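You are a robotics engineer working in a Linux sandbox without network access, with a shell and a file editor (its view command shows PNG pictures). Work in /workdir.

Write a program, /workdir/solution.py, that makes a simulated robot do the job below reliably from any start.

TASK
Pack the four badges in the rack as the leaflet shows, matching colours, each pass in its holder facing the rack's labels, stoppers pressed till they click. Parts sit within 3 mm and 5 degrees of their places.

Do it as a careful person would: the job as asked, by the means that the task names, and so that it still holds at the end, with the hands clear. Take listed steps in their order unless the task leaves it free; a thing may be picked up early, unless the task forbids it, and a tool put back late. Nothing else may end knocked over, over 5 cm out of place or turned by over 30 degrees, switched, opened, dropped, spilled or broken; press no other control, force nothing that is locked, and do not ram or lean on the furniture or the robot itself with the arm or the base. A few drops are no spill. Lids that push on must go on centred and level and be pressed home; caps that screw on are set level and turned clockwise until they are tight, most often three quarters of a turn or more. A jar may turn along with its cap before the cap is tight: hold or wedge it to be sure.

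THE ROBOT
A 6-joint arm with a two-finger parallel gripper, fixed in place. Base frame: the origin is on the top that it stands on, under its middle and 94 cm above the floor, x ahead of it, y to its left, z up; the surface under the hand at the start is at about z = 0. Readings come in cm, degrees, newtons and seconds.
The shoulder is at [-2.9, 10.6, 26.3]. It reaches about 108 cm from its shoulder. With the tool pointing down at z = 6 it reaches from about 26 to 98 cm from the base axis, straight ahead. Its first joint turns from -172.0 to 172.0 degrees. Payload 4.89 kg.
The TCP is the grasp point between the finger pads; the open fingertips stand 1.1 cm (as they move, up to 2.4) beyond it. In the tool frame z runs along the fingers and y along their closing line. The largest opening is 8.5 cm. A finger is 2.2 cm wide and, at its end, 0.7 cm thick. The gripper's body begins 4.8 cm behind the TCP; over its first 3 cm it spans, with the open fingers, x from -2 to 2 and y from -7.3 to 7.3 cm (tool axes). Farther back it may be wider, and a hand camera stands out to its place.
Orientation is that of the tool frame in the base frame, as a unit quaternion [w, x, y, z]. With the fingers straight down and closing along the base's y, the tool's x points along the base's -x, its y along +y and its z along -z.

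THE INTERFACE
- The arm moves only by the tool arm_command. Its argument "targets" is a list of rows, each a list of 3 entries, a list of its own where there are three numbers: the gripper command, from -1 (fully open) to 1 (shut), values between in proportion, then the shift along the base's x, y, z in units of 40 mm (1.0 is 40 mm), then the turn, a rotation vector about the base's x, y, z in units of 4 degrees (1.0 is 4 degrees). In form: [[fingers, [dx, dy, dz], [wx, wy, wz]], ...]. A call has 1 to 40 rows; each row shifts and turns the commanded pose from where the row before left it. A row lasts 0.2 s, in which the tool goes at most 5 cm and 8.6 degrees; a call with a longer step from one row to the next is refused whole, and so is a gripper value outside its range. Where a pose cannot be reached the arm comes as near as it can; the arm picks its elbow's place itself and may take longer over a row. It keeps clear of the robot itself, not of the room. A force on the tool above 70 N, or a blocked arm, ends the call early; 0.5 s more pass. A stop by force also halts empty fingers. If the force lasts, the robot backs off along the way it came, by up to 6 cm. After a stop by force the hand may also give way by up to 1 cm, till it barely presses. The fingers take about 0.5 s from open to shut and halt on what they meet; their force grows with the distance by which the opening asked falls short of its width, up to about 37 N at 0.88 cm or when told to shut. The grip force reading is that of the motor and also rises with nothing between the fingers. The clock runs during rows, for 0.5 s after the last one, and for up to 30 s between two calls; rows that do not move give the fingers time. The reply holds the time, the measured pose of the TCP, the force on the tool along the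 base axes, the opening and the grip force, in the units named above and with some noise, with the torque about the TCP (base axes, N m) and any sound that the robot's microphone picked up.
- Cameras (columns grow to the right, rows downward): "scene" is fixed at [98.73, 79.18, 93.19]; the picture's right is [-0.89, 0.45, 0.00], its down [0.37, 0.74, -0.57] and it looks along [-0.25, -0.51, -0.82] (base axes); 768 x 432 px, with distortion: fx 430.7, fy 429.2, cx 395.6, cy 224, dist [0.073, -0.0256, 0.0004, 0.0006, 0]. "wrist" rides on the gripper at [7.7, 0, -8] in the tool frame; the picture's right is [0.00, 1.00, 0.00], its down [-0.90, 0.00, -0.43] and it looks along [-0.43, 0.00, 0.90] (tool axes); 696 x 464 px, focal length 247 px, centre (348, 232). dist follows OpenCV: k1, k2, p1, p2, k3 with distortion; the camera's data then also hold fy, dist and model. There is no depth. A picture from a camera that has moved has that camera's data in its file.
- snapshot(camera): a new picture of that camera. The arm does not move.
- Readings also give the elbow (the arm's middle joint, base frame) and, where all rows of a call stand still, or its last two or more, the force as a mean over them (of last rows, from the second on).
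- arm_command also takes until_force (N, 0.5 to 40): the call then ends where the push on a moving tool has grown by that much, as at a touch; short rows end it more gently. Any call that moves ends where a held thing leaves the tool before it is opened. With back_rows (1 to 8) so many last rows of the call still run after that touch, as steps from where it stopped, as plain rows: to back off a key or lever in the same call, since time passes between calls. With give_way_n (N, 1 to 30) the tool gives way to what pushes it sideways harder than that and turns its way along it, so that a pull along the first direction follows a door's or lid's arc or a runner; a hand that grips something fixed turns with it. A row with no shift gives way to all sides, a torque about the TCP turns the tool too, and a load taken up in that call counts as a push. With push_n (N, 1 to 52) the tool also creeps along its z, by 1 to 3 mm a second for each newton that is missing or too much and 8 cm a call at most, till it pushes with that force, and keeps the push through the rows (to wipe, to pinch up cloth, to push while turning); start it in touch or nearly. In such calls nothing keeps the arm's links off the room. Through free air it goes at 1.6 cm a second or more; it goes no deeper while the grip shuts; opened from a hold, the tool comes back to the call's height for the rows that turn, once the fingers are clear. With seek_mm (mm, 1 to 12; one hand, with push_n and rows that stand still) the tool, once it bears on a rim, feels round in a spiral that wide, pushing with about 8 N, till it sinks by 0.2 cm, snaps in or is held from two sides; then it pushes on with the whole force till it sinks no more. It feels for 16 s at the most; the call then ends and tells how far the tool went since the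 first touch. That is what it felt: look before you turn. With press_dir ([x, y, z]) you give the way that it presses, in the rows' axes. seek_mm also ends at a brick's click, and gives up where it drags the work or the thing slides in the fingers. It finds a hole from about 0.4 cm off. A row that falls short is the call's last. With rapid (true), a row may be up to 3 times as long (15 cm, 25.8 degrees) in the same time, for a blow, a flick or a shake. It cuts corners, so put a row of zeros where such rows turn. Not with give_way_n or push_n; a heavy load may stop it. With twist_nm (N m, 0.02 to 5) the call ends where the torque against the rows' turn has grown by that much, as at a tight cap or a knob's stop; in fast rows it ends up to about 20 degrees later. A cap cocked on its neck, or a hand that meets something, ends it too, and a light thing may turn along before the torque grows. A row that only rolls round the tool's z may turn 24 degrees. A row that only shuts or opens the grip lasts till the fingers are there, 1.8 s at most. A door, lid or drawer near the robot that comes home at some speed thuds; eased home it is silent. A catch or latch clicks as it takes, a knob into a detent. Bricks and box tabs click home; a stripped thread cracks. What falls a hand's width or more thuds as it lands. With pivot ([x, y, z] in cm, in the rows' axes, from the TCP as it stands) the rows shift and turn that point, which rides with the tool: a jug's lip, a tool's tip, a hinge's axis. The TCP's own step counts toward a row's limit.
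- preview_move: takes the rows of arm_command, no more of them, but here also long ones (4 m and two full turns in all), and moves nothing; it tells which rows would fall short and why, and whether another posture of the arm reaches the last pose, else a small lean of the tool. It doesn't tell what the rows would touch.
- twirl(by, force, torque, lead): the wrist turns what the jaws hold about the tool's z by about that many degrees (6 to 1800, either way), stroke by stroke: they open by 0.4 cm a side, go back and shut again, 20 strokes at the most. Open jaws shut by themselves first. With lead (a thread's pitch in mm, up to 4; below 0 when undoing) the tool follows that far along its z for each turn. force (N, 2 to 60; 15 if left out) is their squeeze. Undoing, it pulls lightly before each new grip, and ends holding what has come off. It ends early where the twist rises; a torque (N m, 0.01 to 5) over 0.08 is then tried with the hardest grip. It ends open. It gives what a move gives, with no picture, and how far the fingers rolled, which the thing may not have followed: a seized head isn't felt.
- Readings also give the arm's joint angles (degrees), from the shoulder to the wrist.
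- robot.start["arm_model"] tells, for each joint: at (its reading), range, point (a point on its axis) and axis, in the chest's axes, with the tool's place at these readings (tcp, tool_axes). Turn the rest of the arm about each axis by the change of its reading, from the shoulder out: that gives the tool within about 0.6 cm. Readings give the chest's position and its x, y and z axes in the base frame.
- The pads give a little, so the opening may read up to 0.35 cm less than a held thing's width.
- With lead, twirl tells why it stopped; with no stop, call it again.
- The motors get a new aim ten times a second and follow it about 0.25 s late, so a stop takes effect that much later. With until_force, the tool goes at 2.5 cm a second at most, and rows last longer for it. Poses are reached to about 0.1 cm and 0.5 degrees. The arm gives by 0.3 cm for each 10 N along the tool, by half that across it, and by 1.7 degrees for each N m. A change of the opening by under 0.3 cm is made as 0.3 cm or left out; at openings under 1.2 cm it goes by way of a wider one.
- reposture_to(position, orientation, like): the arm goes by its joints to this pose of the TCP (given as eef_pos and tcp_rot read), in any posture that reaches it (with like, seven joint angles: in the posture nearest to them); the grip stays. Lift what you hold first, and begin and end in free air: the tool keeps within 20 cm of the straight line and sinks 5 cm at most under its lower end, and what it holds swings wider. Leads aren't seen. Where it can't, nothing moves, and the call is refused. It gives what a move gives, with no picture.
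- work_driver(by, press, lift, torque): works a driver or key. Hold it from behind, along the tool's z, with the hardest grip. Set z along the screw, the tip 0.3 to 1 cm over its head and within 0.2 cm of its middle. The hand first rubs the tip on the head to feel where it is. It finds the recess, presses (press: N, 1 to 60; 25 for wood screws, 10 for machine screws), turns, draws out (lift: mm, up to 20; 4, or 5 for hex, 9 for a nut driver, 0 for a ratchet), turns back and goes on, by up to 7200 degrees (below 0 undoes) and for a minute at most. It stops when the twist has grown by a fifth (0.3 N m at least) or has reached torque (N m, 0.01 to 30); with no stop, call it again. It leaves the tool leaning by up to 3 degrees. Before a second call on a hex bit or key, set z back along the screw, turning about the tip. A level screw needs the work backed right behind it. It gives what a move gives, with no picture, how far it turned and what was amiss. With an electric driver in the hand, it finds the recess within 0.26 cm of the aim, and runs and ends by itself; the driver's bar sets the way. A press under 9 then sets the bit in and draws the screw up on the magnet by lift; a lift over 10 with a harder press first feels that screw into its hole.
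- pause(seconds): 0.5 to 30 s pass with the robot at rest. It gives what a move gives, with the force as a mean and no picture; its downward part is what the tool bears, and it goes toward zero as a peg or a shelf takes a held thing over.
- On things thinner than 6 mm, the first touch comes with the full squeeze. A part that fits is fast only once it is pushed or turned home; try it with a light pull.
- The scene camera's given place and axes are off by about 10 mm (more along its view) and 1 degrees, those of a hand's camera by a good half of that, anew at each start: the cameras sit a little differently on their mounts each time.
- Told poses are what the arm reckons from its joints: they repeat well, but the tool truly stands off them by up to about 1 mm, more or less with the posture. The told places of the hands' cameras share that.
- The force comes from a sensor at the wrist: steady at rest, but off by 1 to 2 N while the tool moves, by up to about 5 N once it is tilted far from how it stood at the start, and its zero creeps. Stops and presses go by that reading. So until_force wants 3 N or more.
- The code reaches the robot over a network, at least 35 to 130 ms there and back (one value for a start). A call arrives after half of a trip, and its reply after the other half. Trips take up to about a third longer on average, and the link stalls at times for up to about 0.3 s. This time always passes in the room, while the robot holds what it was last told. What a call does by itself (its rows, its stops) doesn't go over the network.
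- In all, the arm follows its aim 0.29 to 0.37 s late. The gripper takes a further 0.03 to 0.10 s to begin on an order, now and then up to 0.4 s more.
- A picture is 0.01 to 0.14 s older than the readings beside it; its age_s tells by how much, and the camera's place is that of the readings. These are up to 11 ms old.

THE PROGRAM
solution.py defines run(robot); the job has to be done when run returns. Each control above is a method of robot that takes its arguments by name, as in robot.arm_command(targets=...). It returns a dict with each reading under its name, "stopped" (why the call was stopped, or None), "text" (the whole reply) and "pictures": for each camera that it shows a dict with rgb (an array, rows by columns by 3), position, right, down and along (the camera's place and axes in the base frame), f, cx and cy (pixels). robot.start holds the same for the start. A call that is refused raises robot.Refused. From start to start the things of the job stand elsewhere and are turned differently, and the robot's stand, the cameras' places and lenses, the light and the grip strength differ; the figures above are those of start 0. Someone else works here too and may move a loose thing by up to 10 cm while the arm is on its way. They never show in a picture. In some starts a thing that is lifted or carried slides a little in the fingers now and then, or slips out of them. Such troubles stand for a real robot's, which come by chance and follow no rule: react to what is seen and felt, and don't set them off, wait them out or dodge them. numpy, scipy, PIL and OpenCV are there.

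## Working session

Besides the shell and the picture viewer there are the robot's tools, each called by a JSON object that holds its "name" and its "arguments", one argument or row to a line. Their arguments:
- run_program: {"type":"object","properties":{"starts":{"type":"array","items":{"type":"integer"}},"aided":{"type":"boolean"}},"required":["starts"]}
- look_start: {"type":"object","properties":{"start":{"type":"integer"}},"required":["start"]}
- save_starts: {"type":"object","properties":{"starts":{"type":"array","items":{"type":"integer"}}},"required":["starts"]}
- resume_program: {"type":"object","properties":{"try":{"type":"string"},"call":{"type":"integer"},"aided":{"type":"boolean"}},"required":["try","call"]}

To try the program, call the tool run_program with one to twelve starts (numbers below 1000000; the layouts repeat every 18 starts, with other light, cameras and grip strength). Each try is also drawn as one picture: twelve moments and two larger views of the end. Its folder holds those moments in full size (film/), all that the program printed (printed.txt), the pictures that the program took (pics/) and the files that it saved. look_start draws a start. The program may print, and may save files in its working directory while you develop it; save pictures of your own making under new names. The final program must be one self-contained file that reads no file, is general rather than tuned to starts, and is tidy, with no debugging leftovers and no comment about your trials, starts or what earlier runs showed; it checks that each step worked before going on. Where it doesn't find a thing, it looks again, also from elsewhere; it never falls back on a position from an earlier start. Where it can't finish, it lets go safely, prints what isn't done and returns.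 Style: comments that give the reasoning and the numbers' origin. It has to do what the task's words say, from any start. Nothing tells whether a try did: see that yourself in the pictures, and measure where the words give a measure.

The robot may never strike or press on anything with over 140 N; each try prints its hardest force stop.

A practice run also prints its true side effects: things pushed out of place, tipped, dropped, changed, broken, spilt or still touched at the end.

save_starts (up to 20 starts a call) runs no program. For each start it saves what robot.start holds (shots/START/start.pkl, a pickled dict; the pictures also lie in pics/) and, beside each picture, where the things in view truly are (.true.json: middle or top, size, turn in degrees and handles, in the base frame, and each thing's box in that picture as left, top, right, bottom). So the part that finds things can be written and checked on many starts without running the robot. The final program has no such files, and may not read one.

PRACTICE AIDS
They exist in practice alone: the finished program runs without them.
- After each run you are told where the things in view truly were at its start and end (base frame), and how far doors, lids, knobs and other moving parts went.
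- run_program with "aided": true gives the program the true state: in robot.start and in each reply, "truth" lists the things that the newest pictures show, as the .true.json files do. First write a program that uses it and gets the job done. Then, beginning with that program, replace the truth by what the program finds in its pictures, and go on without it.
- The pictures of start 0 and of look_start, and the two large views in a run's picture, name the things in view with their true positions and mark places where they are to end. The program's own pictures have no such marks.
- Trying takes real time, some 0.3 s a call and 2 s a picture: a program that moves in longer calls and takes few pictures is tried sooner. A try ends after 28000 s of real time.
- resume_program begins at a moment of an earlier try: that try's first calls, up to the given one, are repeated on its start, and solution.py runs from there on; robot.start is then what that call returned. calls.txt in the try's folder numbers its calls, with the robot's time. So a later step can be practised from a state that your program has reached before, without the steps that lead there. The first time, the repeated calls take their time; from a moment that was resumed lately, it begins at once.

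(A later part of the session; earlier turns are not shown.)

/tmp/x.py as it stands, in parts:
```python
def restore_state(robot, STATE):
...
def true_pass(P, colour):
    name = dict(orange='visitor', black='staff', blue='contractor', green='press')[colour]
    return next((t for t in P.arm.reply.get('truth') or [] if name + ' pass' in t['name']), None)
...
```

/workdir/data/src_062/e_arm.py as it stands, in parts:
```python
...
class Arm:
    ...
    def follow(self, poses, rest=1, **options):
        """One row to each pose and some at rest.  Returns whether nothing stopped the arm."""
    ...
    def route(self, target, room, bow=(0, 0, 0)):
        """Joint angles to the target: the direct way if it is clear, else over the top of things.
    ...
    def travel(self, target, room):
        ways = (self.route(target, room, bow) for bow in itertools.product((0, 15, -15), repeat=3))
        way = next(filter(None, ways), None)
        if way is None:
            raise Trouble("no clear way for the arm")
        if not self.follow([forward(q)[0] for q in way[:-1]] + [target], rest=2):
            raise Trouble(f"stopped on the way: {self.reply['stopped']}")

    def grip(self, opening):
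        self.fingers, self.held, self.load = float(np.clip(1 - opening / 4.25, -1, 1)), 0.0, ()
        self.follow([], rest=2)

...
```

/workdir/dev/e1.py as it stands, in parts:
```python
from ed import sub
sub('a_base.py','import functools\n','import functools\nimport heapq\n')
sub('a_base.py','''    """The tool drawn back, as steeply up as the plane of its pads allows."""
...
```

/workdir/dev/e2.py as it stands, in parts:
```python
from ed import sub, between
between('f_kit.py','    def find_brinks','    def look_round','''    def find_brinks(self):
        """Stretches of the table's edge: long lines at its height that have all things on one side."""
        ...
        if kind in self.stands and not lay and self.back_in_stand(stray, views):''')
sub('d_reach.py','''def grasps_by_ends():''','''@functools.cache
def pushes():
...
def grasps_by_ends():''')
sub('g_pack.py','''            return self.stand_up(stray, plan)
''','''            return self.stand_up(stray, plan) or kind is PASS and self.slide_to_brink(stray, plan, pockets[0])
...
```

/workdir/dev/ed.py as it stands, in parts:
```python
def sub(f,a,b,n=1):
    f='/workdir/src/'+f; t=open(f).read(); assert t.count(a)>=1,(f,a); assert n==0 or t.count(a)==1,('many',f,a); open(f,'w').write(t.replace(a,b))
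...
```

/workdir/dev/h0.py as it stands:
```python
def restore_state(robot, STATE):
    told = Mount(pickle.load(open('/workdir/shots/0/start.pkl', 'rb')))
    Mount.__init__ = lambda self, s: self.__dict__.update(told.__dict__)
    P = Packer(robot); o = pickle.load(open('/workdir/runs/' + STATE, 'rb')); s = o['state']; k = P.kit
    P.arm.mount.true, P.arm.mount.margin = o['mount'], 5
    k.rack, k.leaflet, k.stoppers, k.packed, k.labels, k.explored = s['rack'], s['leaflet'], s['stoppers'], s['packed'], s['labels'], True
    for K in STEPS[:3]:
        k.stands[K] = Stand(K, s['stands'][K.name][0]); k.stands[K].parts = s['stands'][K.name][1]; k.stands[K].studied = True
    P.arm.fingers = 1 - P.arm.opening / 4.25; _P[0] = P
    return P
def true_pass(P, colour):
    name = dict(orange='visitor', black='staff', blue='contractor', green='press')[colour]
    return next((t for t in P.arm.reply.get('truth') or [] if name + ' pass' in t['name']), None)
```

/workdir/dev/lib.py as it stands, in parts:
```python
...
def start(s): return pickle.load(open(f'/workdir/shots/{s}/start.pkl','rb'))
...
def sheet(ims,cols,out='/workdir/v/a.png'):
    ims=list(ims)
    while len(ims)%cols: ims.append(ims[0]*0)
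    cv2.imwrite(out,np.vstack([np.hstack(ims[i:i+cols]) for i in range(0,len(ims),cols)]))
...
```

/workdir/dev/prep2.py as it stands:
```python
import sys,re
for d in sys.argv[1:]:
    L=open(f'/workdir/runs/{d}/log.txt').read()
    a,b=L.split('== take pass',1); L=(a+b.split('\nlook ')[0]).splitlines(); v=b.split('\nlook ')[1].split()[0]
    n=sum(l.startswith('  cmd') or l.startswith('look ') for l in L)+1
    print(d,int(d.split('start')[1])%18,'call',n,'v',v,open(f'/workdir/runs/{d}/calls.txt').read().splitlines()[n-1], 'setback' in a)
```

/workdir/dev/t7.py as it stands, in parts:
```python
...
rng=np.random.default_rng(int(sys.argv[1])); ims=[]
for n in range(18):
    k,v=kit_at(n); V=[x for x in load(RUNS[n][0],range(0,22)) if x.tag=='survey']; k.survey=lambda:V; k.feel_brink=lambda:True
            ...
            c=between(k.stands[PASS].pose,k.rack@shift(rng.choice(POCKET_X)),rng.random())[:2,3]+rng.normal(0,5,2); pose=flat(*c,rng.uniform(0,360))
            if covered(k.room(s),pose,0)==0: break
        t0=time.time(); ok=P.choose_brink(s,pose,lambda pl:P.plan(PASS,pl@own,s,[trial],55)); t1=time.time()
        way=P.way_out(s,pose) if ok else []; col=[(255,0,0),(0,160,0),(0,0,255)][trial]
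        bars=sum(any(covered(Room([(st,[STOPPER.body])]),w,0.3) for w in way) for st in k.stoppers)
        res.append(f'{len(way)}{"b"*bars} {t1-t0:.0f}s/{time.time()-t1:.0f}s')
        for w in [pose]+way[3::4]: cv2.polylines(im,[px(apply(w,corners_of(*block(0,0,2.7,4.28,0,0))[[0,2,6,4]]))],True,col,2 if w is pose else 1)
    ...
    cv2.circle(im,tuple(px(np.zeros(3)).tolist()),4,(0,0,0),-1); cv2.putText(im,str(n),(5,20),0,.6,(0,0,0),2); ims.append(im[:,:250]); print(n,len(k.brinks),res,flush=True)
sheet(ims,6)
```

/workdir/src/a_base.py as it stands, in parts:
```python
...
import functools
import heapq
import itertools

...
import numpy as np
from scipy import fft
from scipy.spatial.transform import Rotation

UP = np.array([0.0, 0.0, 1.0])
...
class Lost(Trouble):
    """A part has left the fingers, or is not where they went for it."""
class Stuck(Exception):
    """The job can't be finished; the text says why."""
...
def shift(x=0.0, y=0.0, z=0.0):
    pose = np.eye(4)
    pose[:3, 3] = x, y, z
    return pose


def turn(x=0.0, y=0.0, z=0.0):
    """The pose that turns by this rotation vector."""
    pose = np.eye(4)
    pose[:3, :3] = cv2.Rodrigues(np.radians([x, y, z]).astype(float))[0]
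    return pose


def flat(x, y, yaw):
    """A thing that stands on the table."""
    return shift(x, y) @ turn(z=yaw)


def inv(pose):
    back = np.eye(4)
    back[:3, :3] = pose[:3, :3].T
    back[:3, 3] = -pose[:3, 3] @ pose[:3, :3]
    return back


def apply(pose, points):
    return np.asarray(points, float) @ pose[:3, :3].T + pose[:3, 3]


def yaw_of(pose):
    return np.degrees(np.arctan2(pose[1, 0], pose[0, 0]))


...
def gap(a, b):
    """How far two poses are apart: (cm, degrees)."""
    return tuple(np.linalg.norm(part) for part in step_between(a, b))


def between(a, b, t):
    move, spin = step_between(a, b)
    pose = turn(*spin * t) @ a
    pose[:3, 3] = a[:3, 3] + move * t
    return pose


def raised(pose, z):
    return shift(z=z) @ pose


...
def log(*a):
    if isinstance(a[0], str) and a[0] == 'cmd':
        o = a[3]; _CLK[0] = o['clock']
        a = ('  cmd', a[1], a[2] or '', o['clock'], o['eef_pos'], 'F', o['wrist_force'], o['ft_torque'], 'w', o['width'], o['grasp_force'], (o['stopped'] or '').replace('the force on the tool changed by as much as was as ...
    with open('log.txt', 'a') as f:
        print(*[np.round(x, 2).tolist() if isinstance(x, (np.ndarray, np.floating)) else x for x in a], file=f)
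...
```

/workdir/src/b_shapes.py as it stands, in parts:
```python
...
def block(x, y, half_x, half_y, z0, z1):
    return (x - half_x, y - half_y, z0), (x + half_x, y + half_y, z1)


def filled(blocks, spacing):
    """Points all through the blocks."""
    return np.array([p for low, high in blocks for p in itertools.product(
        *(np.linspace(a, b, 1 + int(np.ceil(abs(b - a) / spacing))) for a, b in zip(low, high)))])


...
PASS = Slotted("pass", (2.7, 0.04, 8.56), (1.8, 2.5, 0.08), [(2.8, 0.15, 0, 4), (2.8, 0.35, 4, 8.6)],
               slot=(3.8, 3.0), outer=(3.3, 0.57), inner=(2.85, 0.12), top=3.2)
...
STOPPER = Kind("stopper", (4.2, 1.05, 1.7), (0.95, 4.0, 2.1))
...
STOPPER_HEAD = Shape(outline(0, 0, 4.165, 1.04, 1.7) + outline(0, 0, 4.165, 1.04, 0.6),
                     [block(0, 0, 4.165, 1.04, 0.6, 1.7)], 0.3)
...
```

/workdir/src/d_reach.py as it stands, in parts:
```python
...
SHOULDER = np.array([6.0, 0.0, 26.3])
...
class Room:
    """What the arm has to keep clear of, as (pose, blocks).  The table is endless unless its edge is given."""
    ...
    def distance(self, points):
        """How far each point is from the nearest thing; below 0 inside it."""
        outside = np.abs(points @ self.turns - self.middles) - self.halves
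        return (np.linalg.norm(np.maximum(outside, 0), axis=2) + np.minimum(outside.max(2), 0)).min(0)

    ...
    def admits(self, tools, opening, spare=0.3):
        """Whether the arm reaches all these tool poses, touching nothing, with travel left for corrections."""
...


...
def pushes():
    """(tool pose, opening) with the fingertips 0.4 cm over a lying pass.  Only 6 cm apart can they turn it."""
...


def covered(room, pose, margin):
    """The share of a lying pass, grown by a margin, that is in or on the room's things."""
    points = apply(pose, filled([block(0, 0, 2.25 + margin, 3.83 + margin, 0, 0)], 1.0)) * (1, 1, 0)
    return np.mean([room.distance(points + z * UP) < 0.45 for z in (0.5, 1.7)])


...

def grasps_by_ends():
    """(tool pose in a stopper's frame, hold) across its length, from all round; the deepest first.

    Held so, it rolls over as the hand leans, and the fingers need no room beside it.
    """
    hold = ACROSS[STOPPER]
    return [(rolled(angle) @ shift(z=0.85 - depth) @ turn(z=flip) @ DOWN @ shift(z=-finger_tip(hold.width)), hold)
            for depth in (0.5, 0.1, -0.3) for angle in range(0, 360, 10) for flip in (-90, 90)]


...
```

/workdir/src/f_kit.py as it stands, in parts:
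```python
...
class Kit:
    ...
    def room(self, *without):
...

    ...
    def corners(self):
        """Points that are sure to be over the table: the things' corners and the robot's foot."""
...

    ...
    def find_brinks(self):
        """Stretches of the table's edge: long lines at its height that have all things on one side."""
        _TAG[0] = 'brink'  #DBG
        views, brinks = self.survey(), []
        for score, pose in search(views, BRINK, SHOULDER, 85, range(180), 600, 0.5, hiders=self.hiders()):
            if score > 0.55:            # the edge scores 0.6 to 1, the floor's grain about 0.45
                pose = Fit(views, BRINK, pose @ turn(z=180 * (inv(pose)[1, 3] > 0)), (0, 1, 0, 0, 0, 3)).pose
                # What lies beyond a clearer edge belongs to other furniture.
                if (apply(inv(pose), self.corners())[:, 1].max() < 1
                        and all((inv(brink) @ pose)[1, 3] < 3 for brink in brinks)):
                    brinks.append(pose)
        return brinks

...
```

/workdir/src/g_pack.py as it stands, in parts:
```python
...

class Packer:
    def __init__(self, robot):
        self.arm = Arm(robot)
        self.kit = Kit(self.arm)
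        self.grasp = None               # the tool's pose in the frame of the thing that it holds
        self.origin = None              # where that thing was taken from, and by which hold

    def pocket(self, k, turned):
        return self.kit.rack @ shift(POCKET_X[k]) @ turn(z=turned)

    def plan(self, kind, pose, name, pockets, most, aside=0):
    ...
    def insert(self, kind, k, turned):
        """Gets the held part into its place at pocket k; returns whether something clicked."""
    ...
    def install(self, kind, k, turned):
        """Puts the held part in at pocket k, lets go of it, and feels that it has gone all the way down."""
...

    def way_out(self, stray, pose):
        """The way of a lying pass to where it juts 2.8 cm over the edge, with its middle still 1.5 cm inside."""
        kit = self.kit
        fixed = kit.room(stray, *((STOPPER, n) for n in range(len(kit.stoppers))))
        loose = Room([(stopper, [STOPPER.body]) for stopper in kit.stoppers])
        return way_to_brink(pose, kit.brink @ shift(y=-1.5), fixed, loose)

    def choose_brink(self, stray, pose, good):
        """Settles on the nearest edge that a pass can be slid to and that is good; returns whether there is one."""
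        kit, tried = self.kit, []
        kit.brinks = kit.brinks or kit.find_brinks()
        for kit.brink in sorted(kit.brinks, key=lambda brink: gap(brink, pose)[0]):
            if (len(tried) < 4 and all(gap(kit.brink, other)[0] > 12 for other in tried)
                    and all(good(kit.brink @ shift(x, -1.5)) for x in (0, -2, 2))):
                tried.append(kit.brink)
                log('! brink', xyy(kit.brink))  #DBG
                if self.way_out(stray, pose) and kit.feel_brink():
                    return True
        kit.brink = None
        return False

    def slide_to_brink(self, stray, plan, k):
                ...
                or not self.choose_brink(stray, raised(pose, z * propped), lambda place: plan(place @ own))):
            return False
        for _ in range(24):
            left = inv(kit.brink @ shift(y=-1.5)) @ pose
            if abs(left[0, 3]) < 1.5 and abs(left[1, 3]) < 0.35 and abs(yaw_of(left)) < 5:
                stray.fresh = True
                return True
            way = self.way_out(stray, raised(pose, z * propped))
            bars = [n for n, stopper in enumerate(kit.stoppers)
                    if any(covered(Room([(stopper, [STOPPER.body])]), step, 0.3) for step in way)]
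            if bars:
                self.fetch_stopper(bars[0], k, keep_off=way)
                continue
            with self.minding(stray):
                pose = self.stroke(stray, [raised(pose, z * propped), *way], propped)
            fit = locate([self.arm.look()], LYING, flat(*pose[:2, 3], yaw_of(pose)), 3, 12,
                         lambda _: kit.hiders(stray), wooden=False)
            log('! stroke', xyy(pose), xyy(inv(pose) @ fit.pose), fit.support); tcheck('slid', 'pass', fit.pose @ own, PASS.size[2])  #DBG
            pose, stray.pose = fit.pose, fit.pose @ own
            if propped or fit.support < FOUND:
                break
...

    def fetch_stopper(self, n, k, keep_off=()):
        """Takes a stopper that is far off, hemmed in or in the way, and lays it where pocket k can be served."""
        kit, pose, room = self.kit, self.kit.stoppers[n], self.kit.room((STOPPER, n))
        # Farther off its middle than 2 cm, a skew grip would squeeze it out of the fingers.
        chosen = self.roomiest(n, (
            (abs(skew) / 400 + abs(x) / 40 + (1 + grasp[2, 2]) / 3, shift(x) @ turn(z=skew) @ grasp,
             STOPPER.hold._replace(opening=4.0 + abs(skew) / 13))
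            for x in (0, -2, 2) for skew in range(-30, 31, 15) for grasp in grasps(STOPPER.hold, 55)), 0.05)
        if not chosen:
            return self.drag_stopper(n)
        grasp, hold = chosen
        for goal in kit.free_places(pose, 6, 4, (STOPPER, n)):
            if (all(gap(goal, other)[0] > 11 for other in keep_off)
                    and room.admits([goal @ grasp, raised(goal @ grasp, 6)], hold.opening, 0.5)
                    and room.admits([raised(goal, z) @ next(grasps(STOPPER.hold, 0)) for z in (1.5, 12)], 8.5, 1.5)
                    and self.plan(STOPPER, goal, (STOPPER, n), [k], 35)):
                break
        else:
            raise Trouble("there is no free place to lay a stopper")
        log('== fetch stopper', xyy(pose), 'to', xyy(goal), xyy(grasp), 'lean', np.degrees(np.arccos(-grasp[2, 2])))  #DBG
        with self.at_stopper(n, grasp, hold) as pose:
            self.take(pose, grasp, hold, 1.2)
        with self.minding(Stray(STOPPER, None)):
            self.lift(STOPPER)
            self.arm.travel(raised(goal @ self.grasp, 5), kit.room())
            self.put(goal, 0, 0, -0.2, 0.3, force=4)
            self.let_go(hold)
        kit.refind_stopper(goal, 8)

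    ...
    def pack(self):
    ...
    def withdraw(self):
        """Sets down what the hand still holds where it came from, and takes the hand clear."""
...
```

View /workdir/v/a.png

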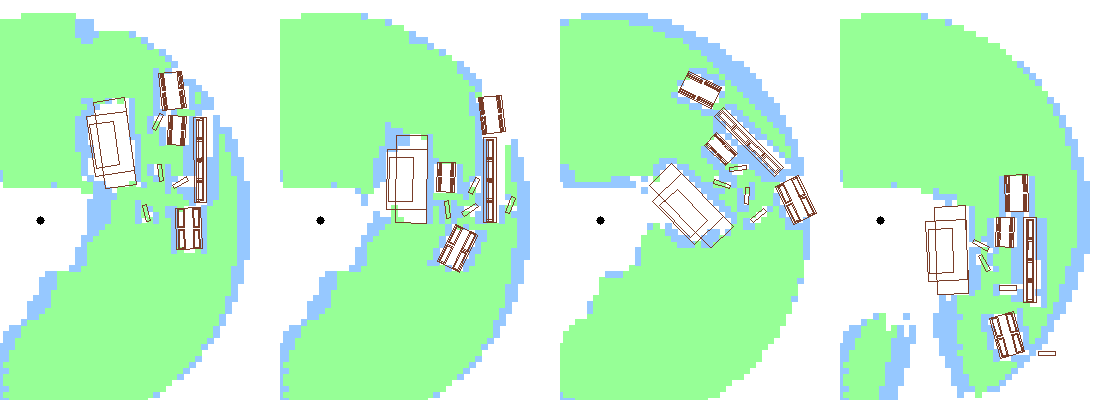

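```bash
cd /workdir/dev; cat > e3.py <<'E'
from ed import sub, between
sub('a_base.py','import heapq\n','')
sub('a_base.py','from scipy import fft\n','from scipy import fft, sparse\nfrom scipy.sparse.csgraph import dijkstra\n')
between('d_reach.py','def covered(room','def grasps_by_ends','''def way_over_table(start, goal, fixed, loose):
    """The poses, 1.5 cm or 15 degrees apart, that take a lying pass to about a goal; [] if there are none.

    It keeps within easy reach and, where it can, clear of the loose things and 1.5 cm off the fixed ones.
    """
    def taken(room):
        return np.mean([[room.distance(row + z * UP) < 0.3 for row in spots] for z in (0.35, 1.5)], 0)

    def covered(area, margin):
        """For each turn and cell, the share of the pass, grown by a margin, that is in an area."""
        near = [np.abs(apply(turn(z=-yaw), grid[186:217, 186:217])) for yaw in range(0, 360, 15)]
        prints = [(points < (2.7 + margin, 4.28 + margin, 1)).all(2) for points in near]
        return np.array([cv2.filter2D(area, -1, mask / mask.sum())[::3, ::3] for mask in prints])

    y, x = np.mgrid[-201:202, -201:202] * 0.5
    grid = np.dstack([x, y, 0 * x])
    spots = apply(start, grid) * (1, 1, 0)
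    walls_at, cells = taken(fixed), spots[::3, ::3]
    depth, radius = covered(walls_at, -0.4), np.linalg.norm(cells[..., :2] - SHOULDER[:2], axis=2)
    price = 1 + 200 * depth + 20 * covered(walls_at, 1.2) + 15 * (covered(taken(loose), 0.3) > 1e-3)
    price += np.abs(radius - radius.clip(35, 88)) + 1e6 * (apply(inv(goal), cells)[..., 1] > 1.5)
    price += 1e6 * (depth > depth[0, 67, 67] + 1e-3)    # it may begin on top of something
    index = np.arange(price.size).reshape(price.shape)
    steps = [(0, a, b) for a in (-1, 0, 1) for b in (-1, 0, 1) if a or b] + [(-1, 0, 0), (1, 0, 0)]
    ahead = np.stack([np.roll(index, step, (0, 1, 2)).ravel() for step in steps], 1)
    graph = sparse.csr_matrix(((price.ravel()[ahead] * np.linalg.norm(steps, axis=1)).ravel(), ahead.ravel(),
                               np.arange(0, ahead.size + 1, len(steps))))
    _, before = dijkstra(graph, indices=index[0, 67, 67], return_predecessors=True, limit=1e5)
    left, way = inv(start) @ goal, []
    node = index[round(yaw_of(left) / 15), *np.clip(67 + np.round(left[1::-1, 3] / 1.5).astype(int), 0, 134)]
    while before[node] >= 0:
        turns, row, column = np.unravel_index(node, index.shape)
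        way.insert(0, start @ shift(*grid[3 * row, 3 * column]) @ turn(z=15 * turns))
        node = before[node]
    return way


''')
between('g_pack.py','    def way_out','    def choose_brink','''    def way_out(self, stray, pose):
        """The way of a lying pass to where it juts 2.8 cm over the edge, with its middle still 1.5 cm inside."""
        kit, goal, way = self.kit, self.kit.brink @ shift(y=-1.5), []
        left = inv(goal) @ pose
        if abs(left[0, 3]) > 2 or left[1, 3] < -7 or abs(yaw_of(left)) > 15:    # the last 5 cm go straight out
            fixed = kit.room(stray, *((STOPPER, n) for n in range(len(kit.stoppers))))
            loose = Room([(stopper, [STOPPER.body]) for stopper in kit.stoppers])
            if not (way := way_over_table(pose, goal @ shift(y=-5), fixed, loose)):
                return []
        return way + [between([pose, *way][-1], goal, t) for t in (1 / 3, 2 / 3, 1)]

''')
sub('g_pack.py','''            bars = [n for n, stopper in enumerate(kit.stoppers)
                    if any(covered(Room([(stopper, [STOPPER.body])]), step, 0.3) for step in way)]
            if bars:
                self.fetch_stopper(bars[0], k, keep_off=way)
''','''            lane = Room([(step, [block(0, 0, 2.9, 4.5, -5, 9)]) for step in way])
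            if bars := [n for n, stopper in enumerate(kit.stoppers) if not clear_of(lane, stopper, 0)]:
                self.fetch_stopper(bars[0], k, lane)
''')
sub('g_pack.py','def fetch_stopper(self, n, k, keep_off=()):','def fetch_stopper(self, n, k, lane=None):')
sub('g_pack.py','all(gap(goal, other)[0] > 11 for other in keep_off)','(lane is None or clear_of(lane, goal, 2))')
sub('g_pack.py','''

class Packer:''','''

def clear_of(lane, stopper, spare):
    return lane.distance(apply(raised(stopper, 4), STOPPER_HEAD.points)).min() > spare


class Packer:''')
sub('f_kit.py','''                if (apply(inv(pose), self.corners())[:, 1].max() < 1
                        and all((inv(brink) @ pose)[1, 3] < 3 for brink in brinks)):''','''                beyond = any(abs(x) < 15 and y > 3 for x, y in ((inv(brink) @ pose)[:2, 3] for brink in brinks))
                if not beyond and apply(inv(pose), self.corners())[:, 1].max() < 1:''')
t=open('t7.py').read()
t=t.replace("if covered(k.room(s),pose,0)==0: break","if k.room(s).distance(apply(pose,filled([block(0,0,2.3,3.9,.5,.5)],1))).min()>0.45 or rng.random()<0.002: break")
t=t.replace("bars=sum(any(covered(Room([(st,[STOPPER.body])]),w,0.3) for w in way) for st in k.stoppers)","lane=Room([(w,[block(0,0,2.9,4.5,-5,9)]) for w in way]); bars=sum(not clear_of(lane,st,0) for st in k.stoppers); fx=k.room(s,*((STOPPER,i) for i in range(4))); bad=sum(not any(fx.admits([b@p],o) for p,o in pushes() if o or gap(a,b)[1]<5) for a,b in zip([pose]+way,way))")
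t=t.replace('''{"b"*bars} {t1''','''{"b"*bars}{"!"*bad} {t1''').replace("for n in range(18):","for n in range(int(sys.argv[1])%2,18,2):").replace("sheet(ims,6)","sheet(ims,5,f'/workdir/v/w{int(sys.argv[1])%2}.png')")
open('t7.py','w').write(t)
E
python e3.py; (timeout 560 python t7.py 0 > /tmp/o0 2>&1 &  timeout 560 python t7.py 1 > /tmp/o1 2>&1; wait); cat /tmp/o0 /tmp/o1
```

```text
0 81 ['65!!!!!!!! 7s/3s', '53!!!!!!!! 3s/3s', '50 2s/2s']
2 88 ['73 6s/2s', '43 3s/2s', '34 3s/2s']
4 114 ['50 6s/2s', '42 2s/2s', '29 2s/2s']
6 101 ['63 7s/2s', '57 2s/3s', '43 2s/2s']
8 112 ['54 8s/3s', '48b 3s/2s', '55 3s/2s']
10 124 ['74 9s/3s', '153!!!!!!!!!!!!!!!!!!!!!!!!!!!!!!!!!!!!!!!! 3s/4s', '82b 3s/3s']
12 110 ['79b 13s/3s', '54!!!!! 9s/3s', '48b 10s/3s']
14 72 ['46 6s/3s', '76 3s/3s', '59 3s/3s']
16 112 ['50bb 7s/2s', '63 3s/3s', '84 3s/3s']
1 127 ['58bb 8s/2s', '47b 3s/2s', '50b 3s/2s']
3 78 ['103 6s/3s', '107!! 3s/3s', '101 2s/3s']
5 47 ['36 7s/2s', '55b 2s/2s', '33 2s/2s']
7 98 ['52 7s/2s', '37 3s/3s', '50 3s/2s']
9 48 ['36 7s/3s', '55 2s/3s', '40 2s/2s']
11 74 ['69!!!! 9s/3s', '56!!!! 3s/3s', '108 6s/3s']
13 86 ['48b! 7s/3s', '49 3s/3s', '47 3s/3s']
15 98 ['54 7s/3s', '64 3s/3s', '44 3s/3s']
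17 94 ['53 8s/3s', '45 3s/2s', '51 3s/3s']
```

```bash
cd /workdir; python -c "
import cv2,numpy as np
cv2.imwrite('v/a.png',np.vstack([cv2.imread('v/w0.png'),cv2.imread('v/w1.png')]))"
```

```text
(no output)
```

View /workdir/v/a.png

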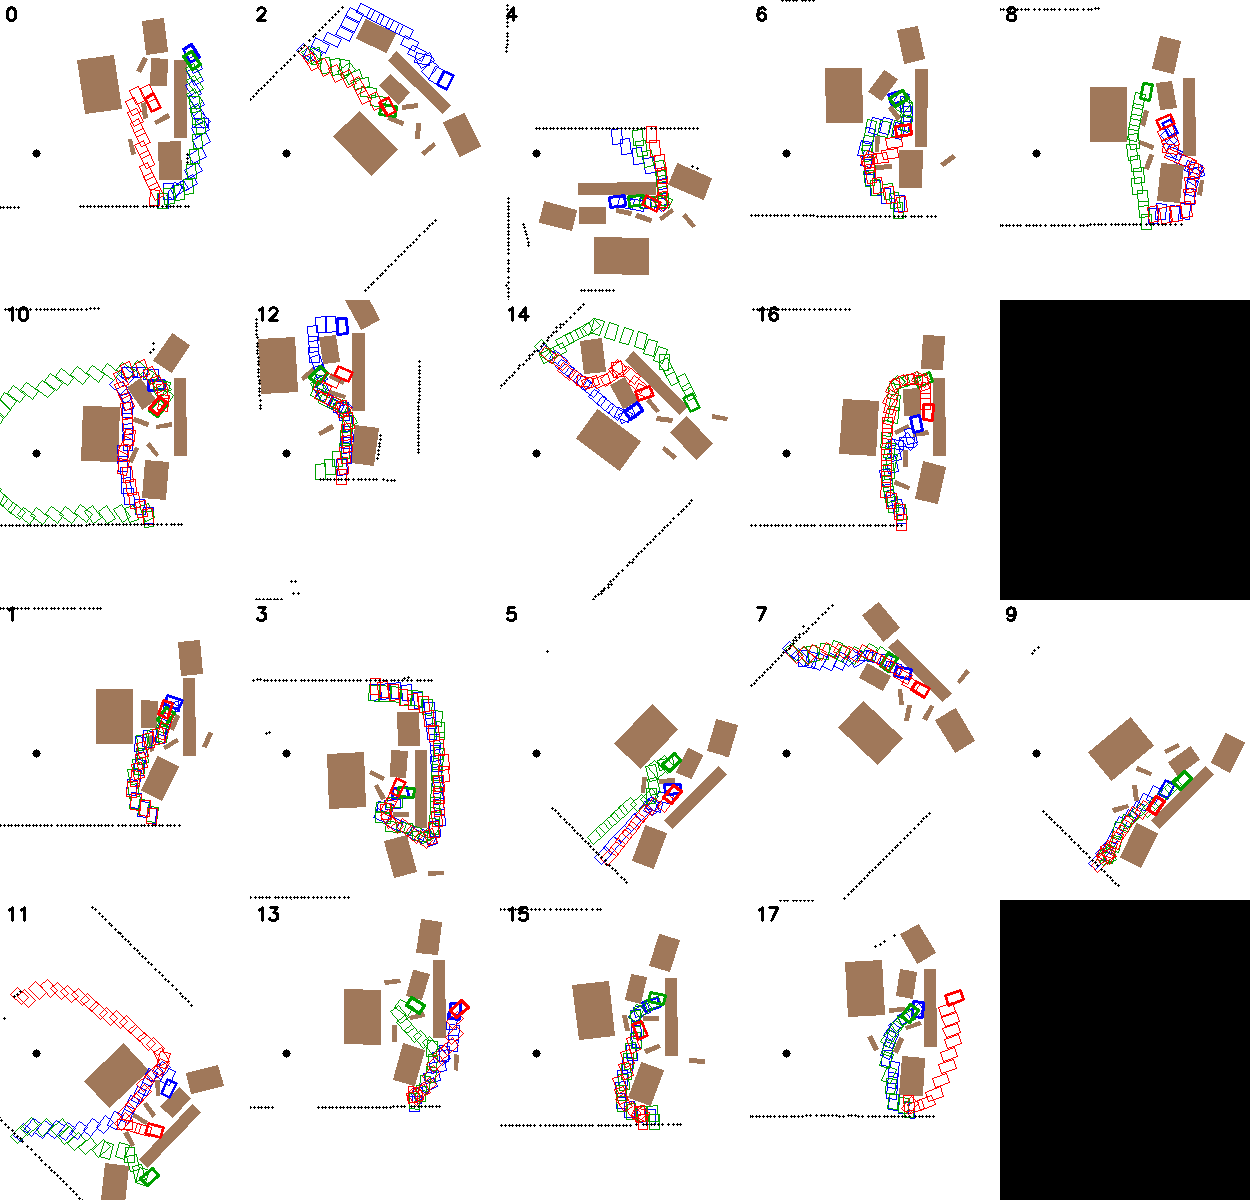

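```bash
cd /workdir/dev; cat > e4.py <<'E'
from ed import sub, between
between('d_reach.py','def way_over_table','def grasps_by_ends','''def way_over_table(start, goal, fixed, loose):
    """The poses, 1.5 cm or 15 degrees apart, that take a lying pass to about a goal; [] if there are none.

    Where it can, it keeps within easy reach, clear of the loose things and 1.2 cm off the fixed ones.
    """
    def taken(room):
        return np.mean([[room.distance(row + z * UP) < 0.3 for row in spots] for z in (0.35, 1.5)], 0)

    def covered(area, margin):
        """For each turn and cell, the share of the pass, grown by a margin, that is in an area."""
        near = [np.abs(apply(turn(z=-yaw), grid[186:217, 186:217])) for yaw in range(0, 360, 15)]
        masks = [(points < (2.7 + margin, 4.28 + margin, 1)).all(2) for points in near]
        return np.array([cv2.filter2D(area, -1, mask / mask.sum())[::3, ::3] for mask in masks])

    def cheapest():
        graph = sparse.csr_matrix((costs.ravel(), ahead.ravel(), np.arange(0, ahead.size + 1, len(steps))))
        _, before = dijkstra(graph, indices=index[first], return_predecessors=True, limit=1e5)
        nodes = [index[last]]
        while before[nodes[0]] >= 0:
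            nodes.insert(0, before[nodes[0]])
        return np.transpose(np.unravel_index(nodes, index.shape))

    # The things are mapped at 0.5 cm, to 1 m all round the start; every third point is a cell to stop in.
    y, x = np.mgrid[-201:202, -201:202] * 0.5
    grid, left = np.dstack([x, y, 0 * x]), inv(start) @ goal
    first, last = (0, 67, 67), (round(yaw_of(left) / 15), *np.clip(np.round(67 + left[1::-1, 3] / 1.5), 0, 134).astype(int))
    spots = apply(start, grid) * (1, 1, 0)
    area, cells = taken(fixed), spots[::3, ::3]
    depth, radius = covered(area, -0.4), np.linalg.norm(cells[..., :2] - SHOULDER[:2], axis=2)
    barred = (depth > depth[first] + 1e-3) | (apply(inv(goal), cells)[..., 1] > 1.5) | (cells[..., 0] < -20)
    price = (1 + 1e6 * barred + 200 * depth + 20 * covered(area, 1.2) + 5 * (covered(taken(loose), 0.3) > 1e-3)
             + np.abs(radius - radius.clip(35, 88)))
    index = np.arange(price.size).reshape(price.shape)
    steps = [(0, a, b) for a in (-1, 0, 1) for b in (-1, 0, 1) if a or b] + [(-1, 0, 0), (1, 0, 0)]
    ahead = np.stack([np.roll(index, step, (0, 1, 2)) for step in steps], -1)
    costs = price.ravel()[ahead] * np.linalg.norm(steps, axis=1)
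    # Asking the arm's model about each cell would take long, so only the way found is checked, and then shunned.
    for _ in range(10):
        nodes, awkward = cheapest(), False
        way = [start @ shift(*grid[3 * row, 3 * column]) @ turn(z=15 * turns) for turns, row, column in nodes[1:]]
        for pose, (_, row, column), turning in zip(way, nodes[1:], np.diff(nodes[:, 0]) != 0):
            if not any(fixed.admits([pose @ push], opening) for push, opening in pushes() if opening or not turning):
                costs[:, row - 1:row + 2, column - 1:column + 2, 8 * turning:] += 50
                awkward = True
        if not awkward:
            return way
    return []


''')
E
python e4.py; cat > x12.py <<'E'
STATES = {%s}
def run(robot):
    S = min(STATES, key=lambda s: abs(STATES[s] - robot.start['clock'])); P = restore_state(robot, S); arm, kit = P.arm, P.kit
    rng = np.random.default_rng(); dropped = []; install = P.install
    def drop(kind, k, turned):
        if kind is PASS and not kit.stands[PASS].parts and not dropped:
            dropped.append(k); room = kit.room()
            for _ in range(3000):
                c = between(kit.stands[PASS].pose, P.pocket(k, 0), rng.random())[:2, 3] + rng.normal(0, 5, 2)
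                pose = flat(*c, rng.uniform(0, 360)) @ shift(z=rng.uniform(2, 8)) @ turn(x=30)
                if room.distance(np.array([[*c, 3]]))[0] > 2.2 and room.admits([pose @ P.grasp, raised(pose @ P.grasp, 8)], 2.5, 1) and room.distance(apply(pose, filled([PASS.body], 1))).min() > 0.8 and arm.route(pose @ P.grasp, room): break
            arm.travel(pose @ P.grasp, room); arm.grip(2.5); arm.follow([], rest=5); print('dropped', true_pass(P, kit.labels[k]))
            raise Lost('dropped')
        install(kind, k, turned)
        if min(kit.packed) == 3: raise Stuck('done')
    P.install = drop
    try: P.pack()
    except (Trouble, Stuck) as e: print('END', repr(e)); log('TROUBLE', e)
    P.withdraw()
E
cd ..; python - <<'E'
import subprocess,re
o=subprocess.run("python dev/prep2.py $(ls runs | grep -E '^05[67]')",shell=True,capture_output=True,text=True).stdout
d=', '.join(f"'{l.split()[0]}/v{int(l.split()[5]):03d}.pkl': {l.split()[7]}" for l in o.splitlines())
t=open('dev/x12.py').read().replace('%s',d); open('dev/x12.py','w').write(t)
E
cat dev/h0.py dev/x12.py > /tmp/x.py; python build.py dbg /tmp/x.py; cat > dev/sl.sh <<'E'
for d in "$@"; do for r in /workdir/runs/$d*; do echo "#### $r"; cat $r/printed.txt | cut -c1-200; awk '/^! lost/{f=1} f' $r/log.txt | grep -E "^(== |! (brink|felt|stroke|setback|insert|gauge|picks)|TROUBLE|TRUE (slid|gripped|carried|placed))" | sed 's/contractor pass\|visitor pass\|staff pass\|press pass//' | cut -c1-130; done; done
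E
```

```text
(no output)
```

{"name": "resume_program", "arguments": {
  "try": "057_start182",
  "call": 216,
  "aided": true
}}

```text
start 182: the program ran to its end; ended at 1191 s after 272 calls; force stops 0; side effects: none; picture: runs/066_start182/film.png
truly, at the start (base frame, cm): clear badge sleeve middle [103.5, 6.9, 6.8], turned 115.0 degrees; orange lanyard bundle middle [52.4, 59.2, 6.2], turned 155.0 degrees; visitor pass middle [59.7, 40.2, 5.3], turned 136.0 degrees; clear badge sleeve middle [99.0, 16.5, 6.8], turned 115.0 degrees; black lanyard bundle middle [56.0, 66.7, 6.2], turned 155.0 degrees; staff pass middle [55.5, 35.9, 5.3], turned 136.0 degrees; clear badge sleeve middle [96.7, 3.7, 6.8], turned 115.0 degrees; blue lanyard bundle middle [43.7, 63.3, 6.2], turned 155.0 degrees; contractor pass middle [65.1, 34.9, 5.3], turned 136.0 degrees; clear badge sleeve middle [92.2, 13.3, 6.8], turned 115.0 degrees; green lanyard bundle middle [47.3, 70.9, 6.2], turned 155.0 degrees; press pass middle [61.1, 30.8, 5.3], turned 136.0 degrees; sleeve stopper middle [73.4, 12.1, 0.9], turned -94.0 degrees; sleeve stopper middle [79.2, 2.3, 0.9], turned 41.0 degrees; sleeve stopper middle [68.9, 25.9, 0.9], turned -173.0 degrees; sleeve stopper middle [60.9, 17.9, 0.9], turned -20.0 degrees
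truly, at the end (base frame, cm): clear badge sleeve middle [63.2, 50.0, 7.0], turned 135.0 degrees; orange lanyard bundle middle [85.4, 28.0, 6.7], turned 135.0 degrees; visitor pass middle [85.4, 28.0, 6.2], turned 135.0 degrees; clear badge sleeve middle [70.6, 42.7, 7.0], turned 135.0 degrees; black lanyard bundle middle [78.1, 35.3, 6.7], turned 135.0 degrees; staff pass middle [78.2, 35.2, 6.2], turned 135.0 degrees; clear badge sleeve middle [78.0, 35.3, 7.0], turned 135.0 degrees; blue lanyard bundle middle [70.6, 42.7, 6.7], turned 135.0 degrees; contractor pass middle [70.7, 42.7, 6.2], turned -45.0 degrees; clear badge sleeve middle [85.3, 28.0, 7.0], turned 135.0 degrees; green lanyard bundle middle [63.3, 50.0, 6.7], turned 135.0 degrees; press pass middle [63.3, 50.0, 6.2], turned 136.0 degrees; sleeve stopper middle [73.4, 12.1, 0.9], turned -94.0 degrees; sleeve stopper middle [79.2, 2.3, 0.9], turned 41.0 degrees; sleeve stopper middle [68.9, 25.9, 0.9], turned -173.0 degrees; sleeve stopper middle [60.9, 17.9, 0.9], turned -20.0 degrees
dropped {'name': 'contractor pass', 'centre': [79.0, 54.4, 0.0], 'size': [5.4, 0.1, 8.6], 'yaw': 178.0, 'tilt': 90, 'foot_top_z': [0.0, 0.1]}
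Setback: dropped
END Stuck('done')
```

```bash
cd /workdir; bash dev/sl.sh 066
```

```text
#### /workdir/runs/066_start182
dropped {'name': 'contractor pass', 'centre': [79.0, 54.4, 0.0], 'size': [5.4, 0.1, 8.6], 'yaw': 178.0, 'tilt': 90, 'foot_top_z': [0.0, 0.1]}
Setback: dropped
END Stuck('done')
! setback dropped
! picks 0
! brink [7.96, 57.54, 44.78]
! felt brink True -0.04 [7.23, 58.31, 1.63]
== stroke 8 6 lean 0.0
! stroke [71.56, 57.65, 133.33] [-1.02, 0.53, 9.54] 1.0
TRUE slid  off [0.02, 0.2, -0.06] yaw -179.9 tilt 90 [0.0, 0.1]
== stroke 8 6 lean 0.0
! stroke [70.45, 59.49, 52.72] [-0.23, -0.54, 21.12] 0.39
TRUE slid  off [0.08, 0.2, 0.17] yaw -176.8 tilt 90 [0.0, 0.1]
! picks 0
! brink [7.96, 57.54, 44.78]
! felt brink True -0.07 [7.25, 58.3, 1.66]
== stroke 8 0 lean 0.0
! stroke [61.14, 70.55, 77.18] [0.08, -2.6, 21.65] 1.0
TRUE slid  off [0.06, 0.2, 0.08] yaw -179.8 tilt 90 [0.0, 0.1]
== stroke 8 6 lean 0.0
! stroke [53.97, 74.55, 68.65] [0.18, -1.65, 8.25] 1.0
TRUE slid  off [-0.02, 0.2, -0.04] yaw -179.9 tilt 90 [0.0, 0.1]
== stroke 8 6 lean 0.0
! stroke [44.28, 78.25, 76.76] [0.15, -1.71, 1.6] 1.0
TRUE slid  off [-0.01, 0.2, -0.03] yaw 179.6 tilt 90 [0.0, 0.1]
== stroke 8 6 lean 0.0
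! stroke [32.79, 73.12, 78.55] [0.89, -1.77, 12.33] 1.0
TRUE slid  off [-0.04, 0.2, 0.0] yaw -179.9 tilt 90 [0.0, 0.1]
== stroke 8 6 lean 0.0
! stroke [25.88, 64.58, 60.83] [0.99, -0.57, 1.69] 1.0
TRUE slid  off [-0.03, 0.2, -0.07] yaw 179.5 tilt 90 [0.0, 0.1]
== stroke 8 6 lean 0.0
! stroke [17.42, 56.72, 62.93] [0.9, -0.67, -1.92] 1.0
TRUE slid  off [-0.02, 0.2, 0.02] yaw 180.0 tilt 90 [0.0, 0.1]
== stroke 8 6 lean 0.0
! stroke [9.09, 56.38, 45.03] [0.57, -1.17, -0.74] 1.0
TRUE slid  off [-0.05, 0.2, -0.03] yaw 179.7 tilt 90 [0.0, 0.1]
== stroke 3 6 lean 0.0
! stroke [9.18, 56.49, 45.03] [-0.0, -0.04, 0.43] 0.98
TRUE slid  off [-0.04, 0.2, -0.04] yaw 179.5 tilt 90 [0.0, 0.1]
== take stray pass askew 0 pocket 2 lean 10.0
TRUE gripped  off [-0.04, -0.04, -0.04] yaw 179.5 tilt 90 [0.2, 0.3]
TRUE carried  off [0.0, 0.0, -0.07] yaw -179.9 tilt 180 [17.9, 26.5]
TRUE placed False  off [-0.01, 0.05, 0.02] yaw 180.0 tilt 180 [1.9, 10.5]
TROUBLE done
```

```bash
cd /workdir; ls; wc -l src/*; ls data | head -50; cat build.py
```

```text
__pycache__
build.py
data
dev
pics
runs
shots
solution.py
src
start0
v
   144 src/a_base.py
   153 src/b_shapes.py
   444 src/c_vision.py
   224 src/d_reach.py
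   142 src/dd_fallen.py
   135 src/e_arm.py
   518 src/f_kit.py
   768 src/g_pack.py
  2528 total
final_058.py
final_062.py
held.pkl
leaflets.pkl
r16.pkl
s0
s1
s10
s11
s12
s13
s14
s15
s16
s17
s2
s20.pkl
s3
s4
s5
s6
s7
s8
s9
src_034
src_035
src_037
src_040
src_044
src_055
src_056
src_062
src_before_stray
states.pkl
v0
v1
v10
v11
v12
v13
v14
v15
v16
v17
v2
v3
v4
v5
v6
v7
import glob,re,sys
def build(debug=True,extra=''):
    t=''.join(open(f).read() for f in sorted(glob.glob('/workdir/src/*.py')))
    if not debug:
        t=re.sub(r'(?ms)^[ \t]*#DBG\{\n.*?^[ \t]*#DBG\}\n','',t)
        t=''.join(l for l in t.splitlines(True) if '#DBG' not in l)
    return t+extra
if __name__=='__main__':
    extra=open(sys.argv[2]).read() if len(sys.argv)>2 else ''
    open('/workdir/solution.py','w').write(build(sys.argv[1]!='final',extra))
```

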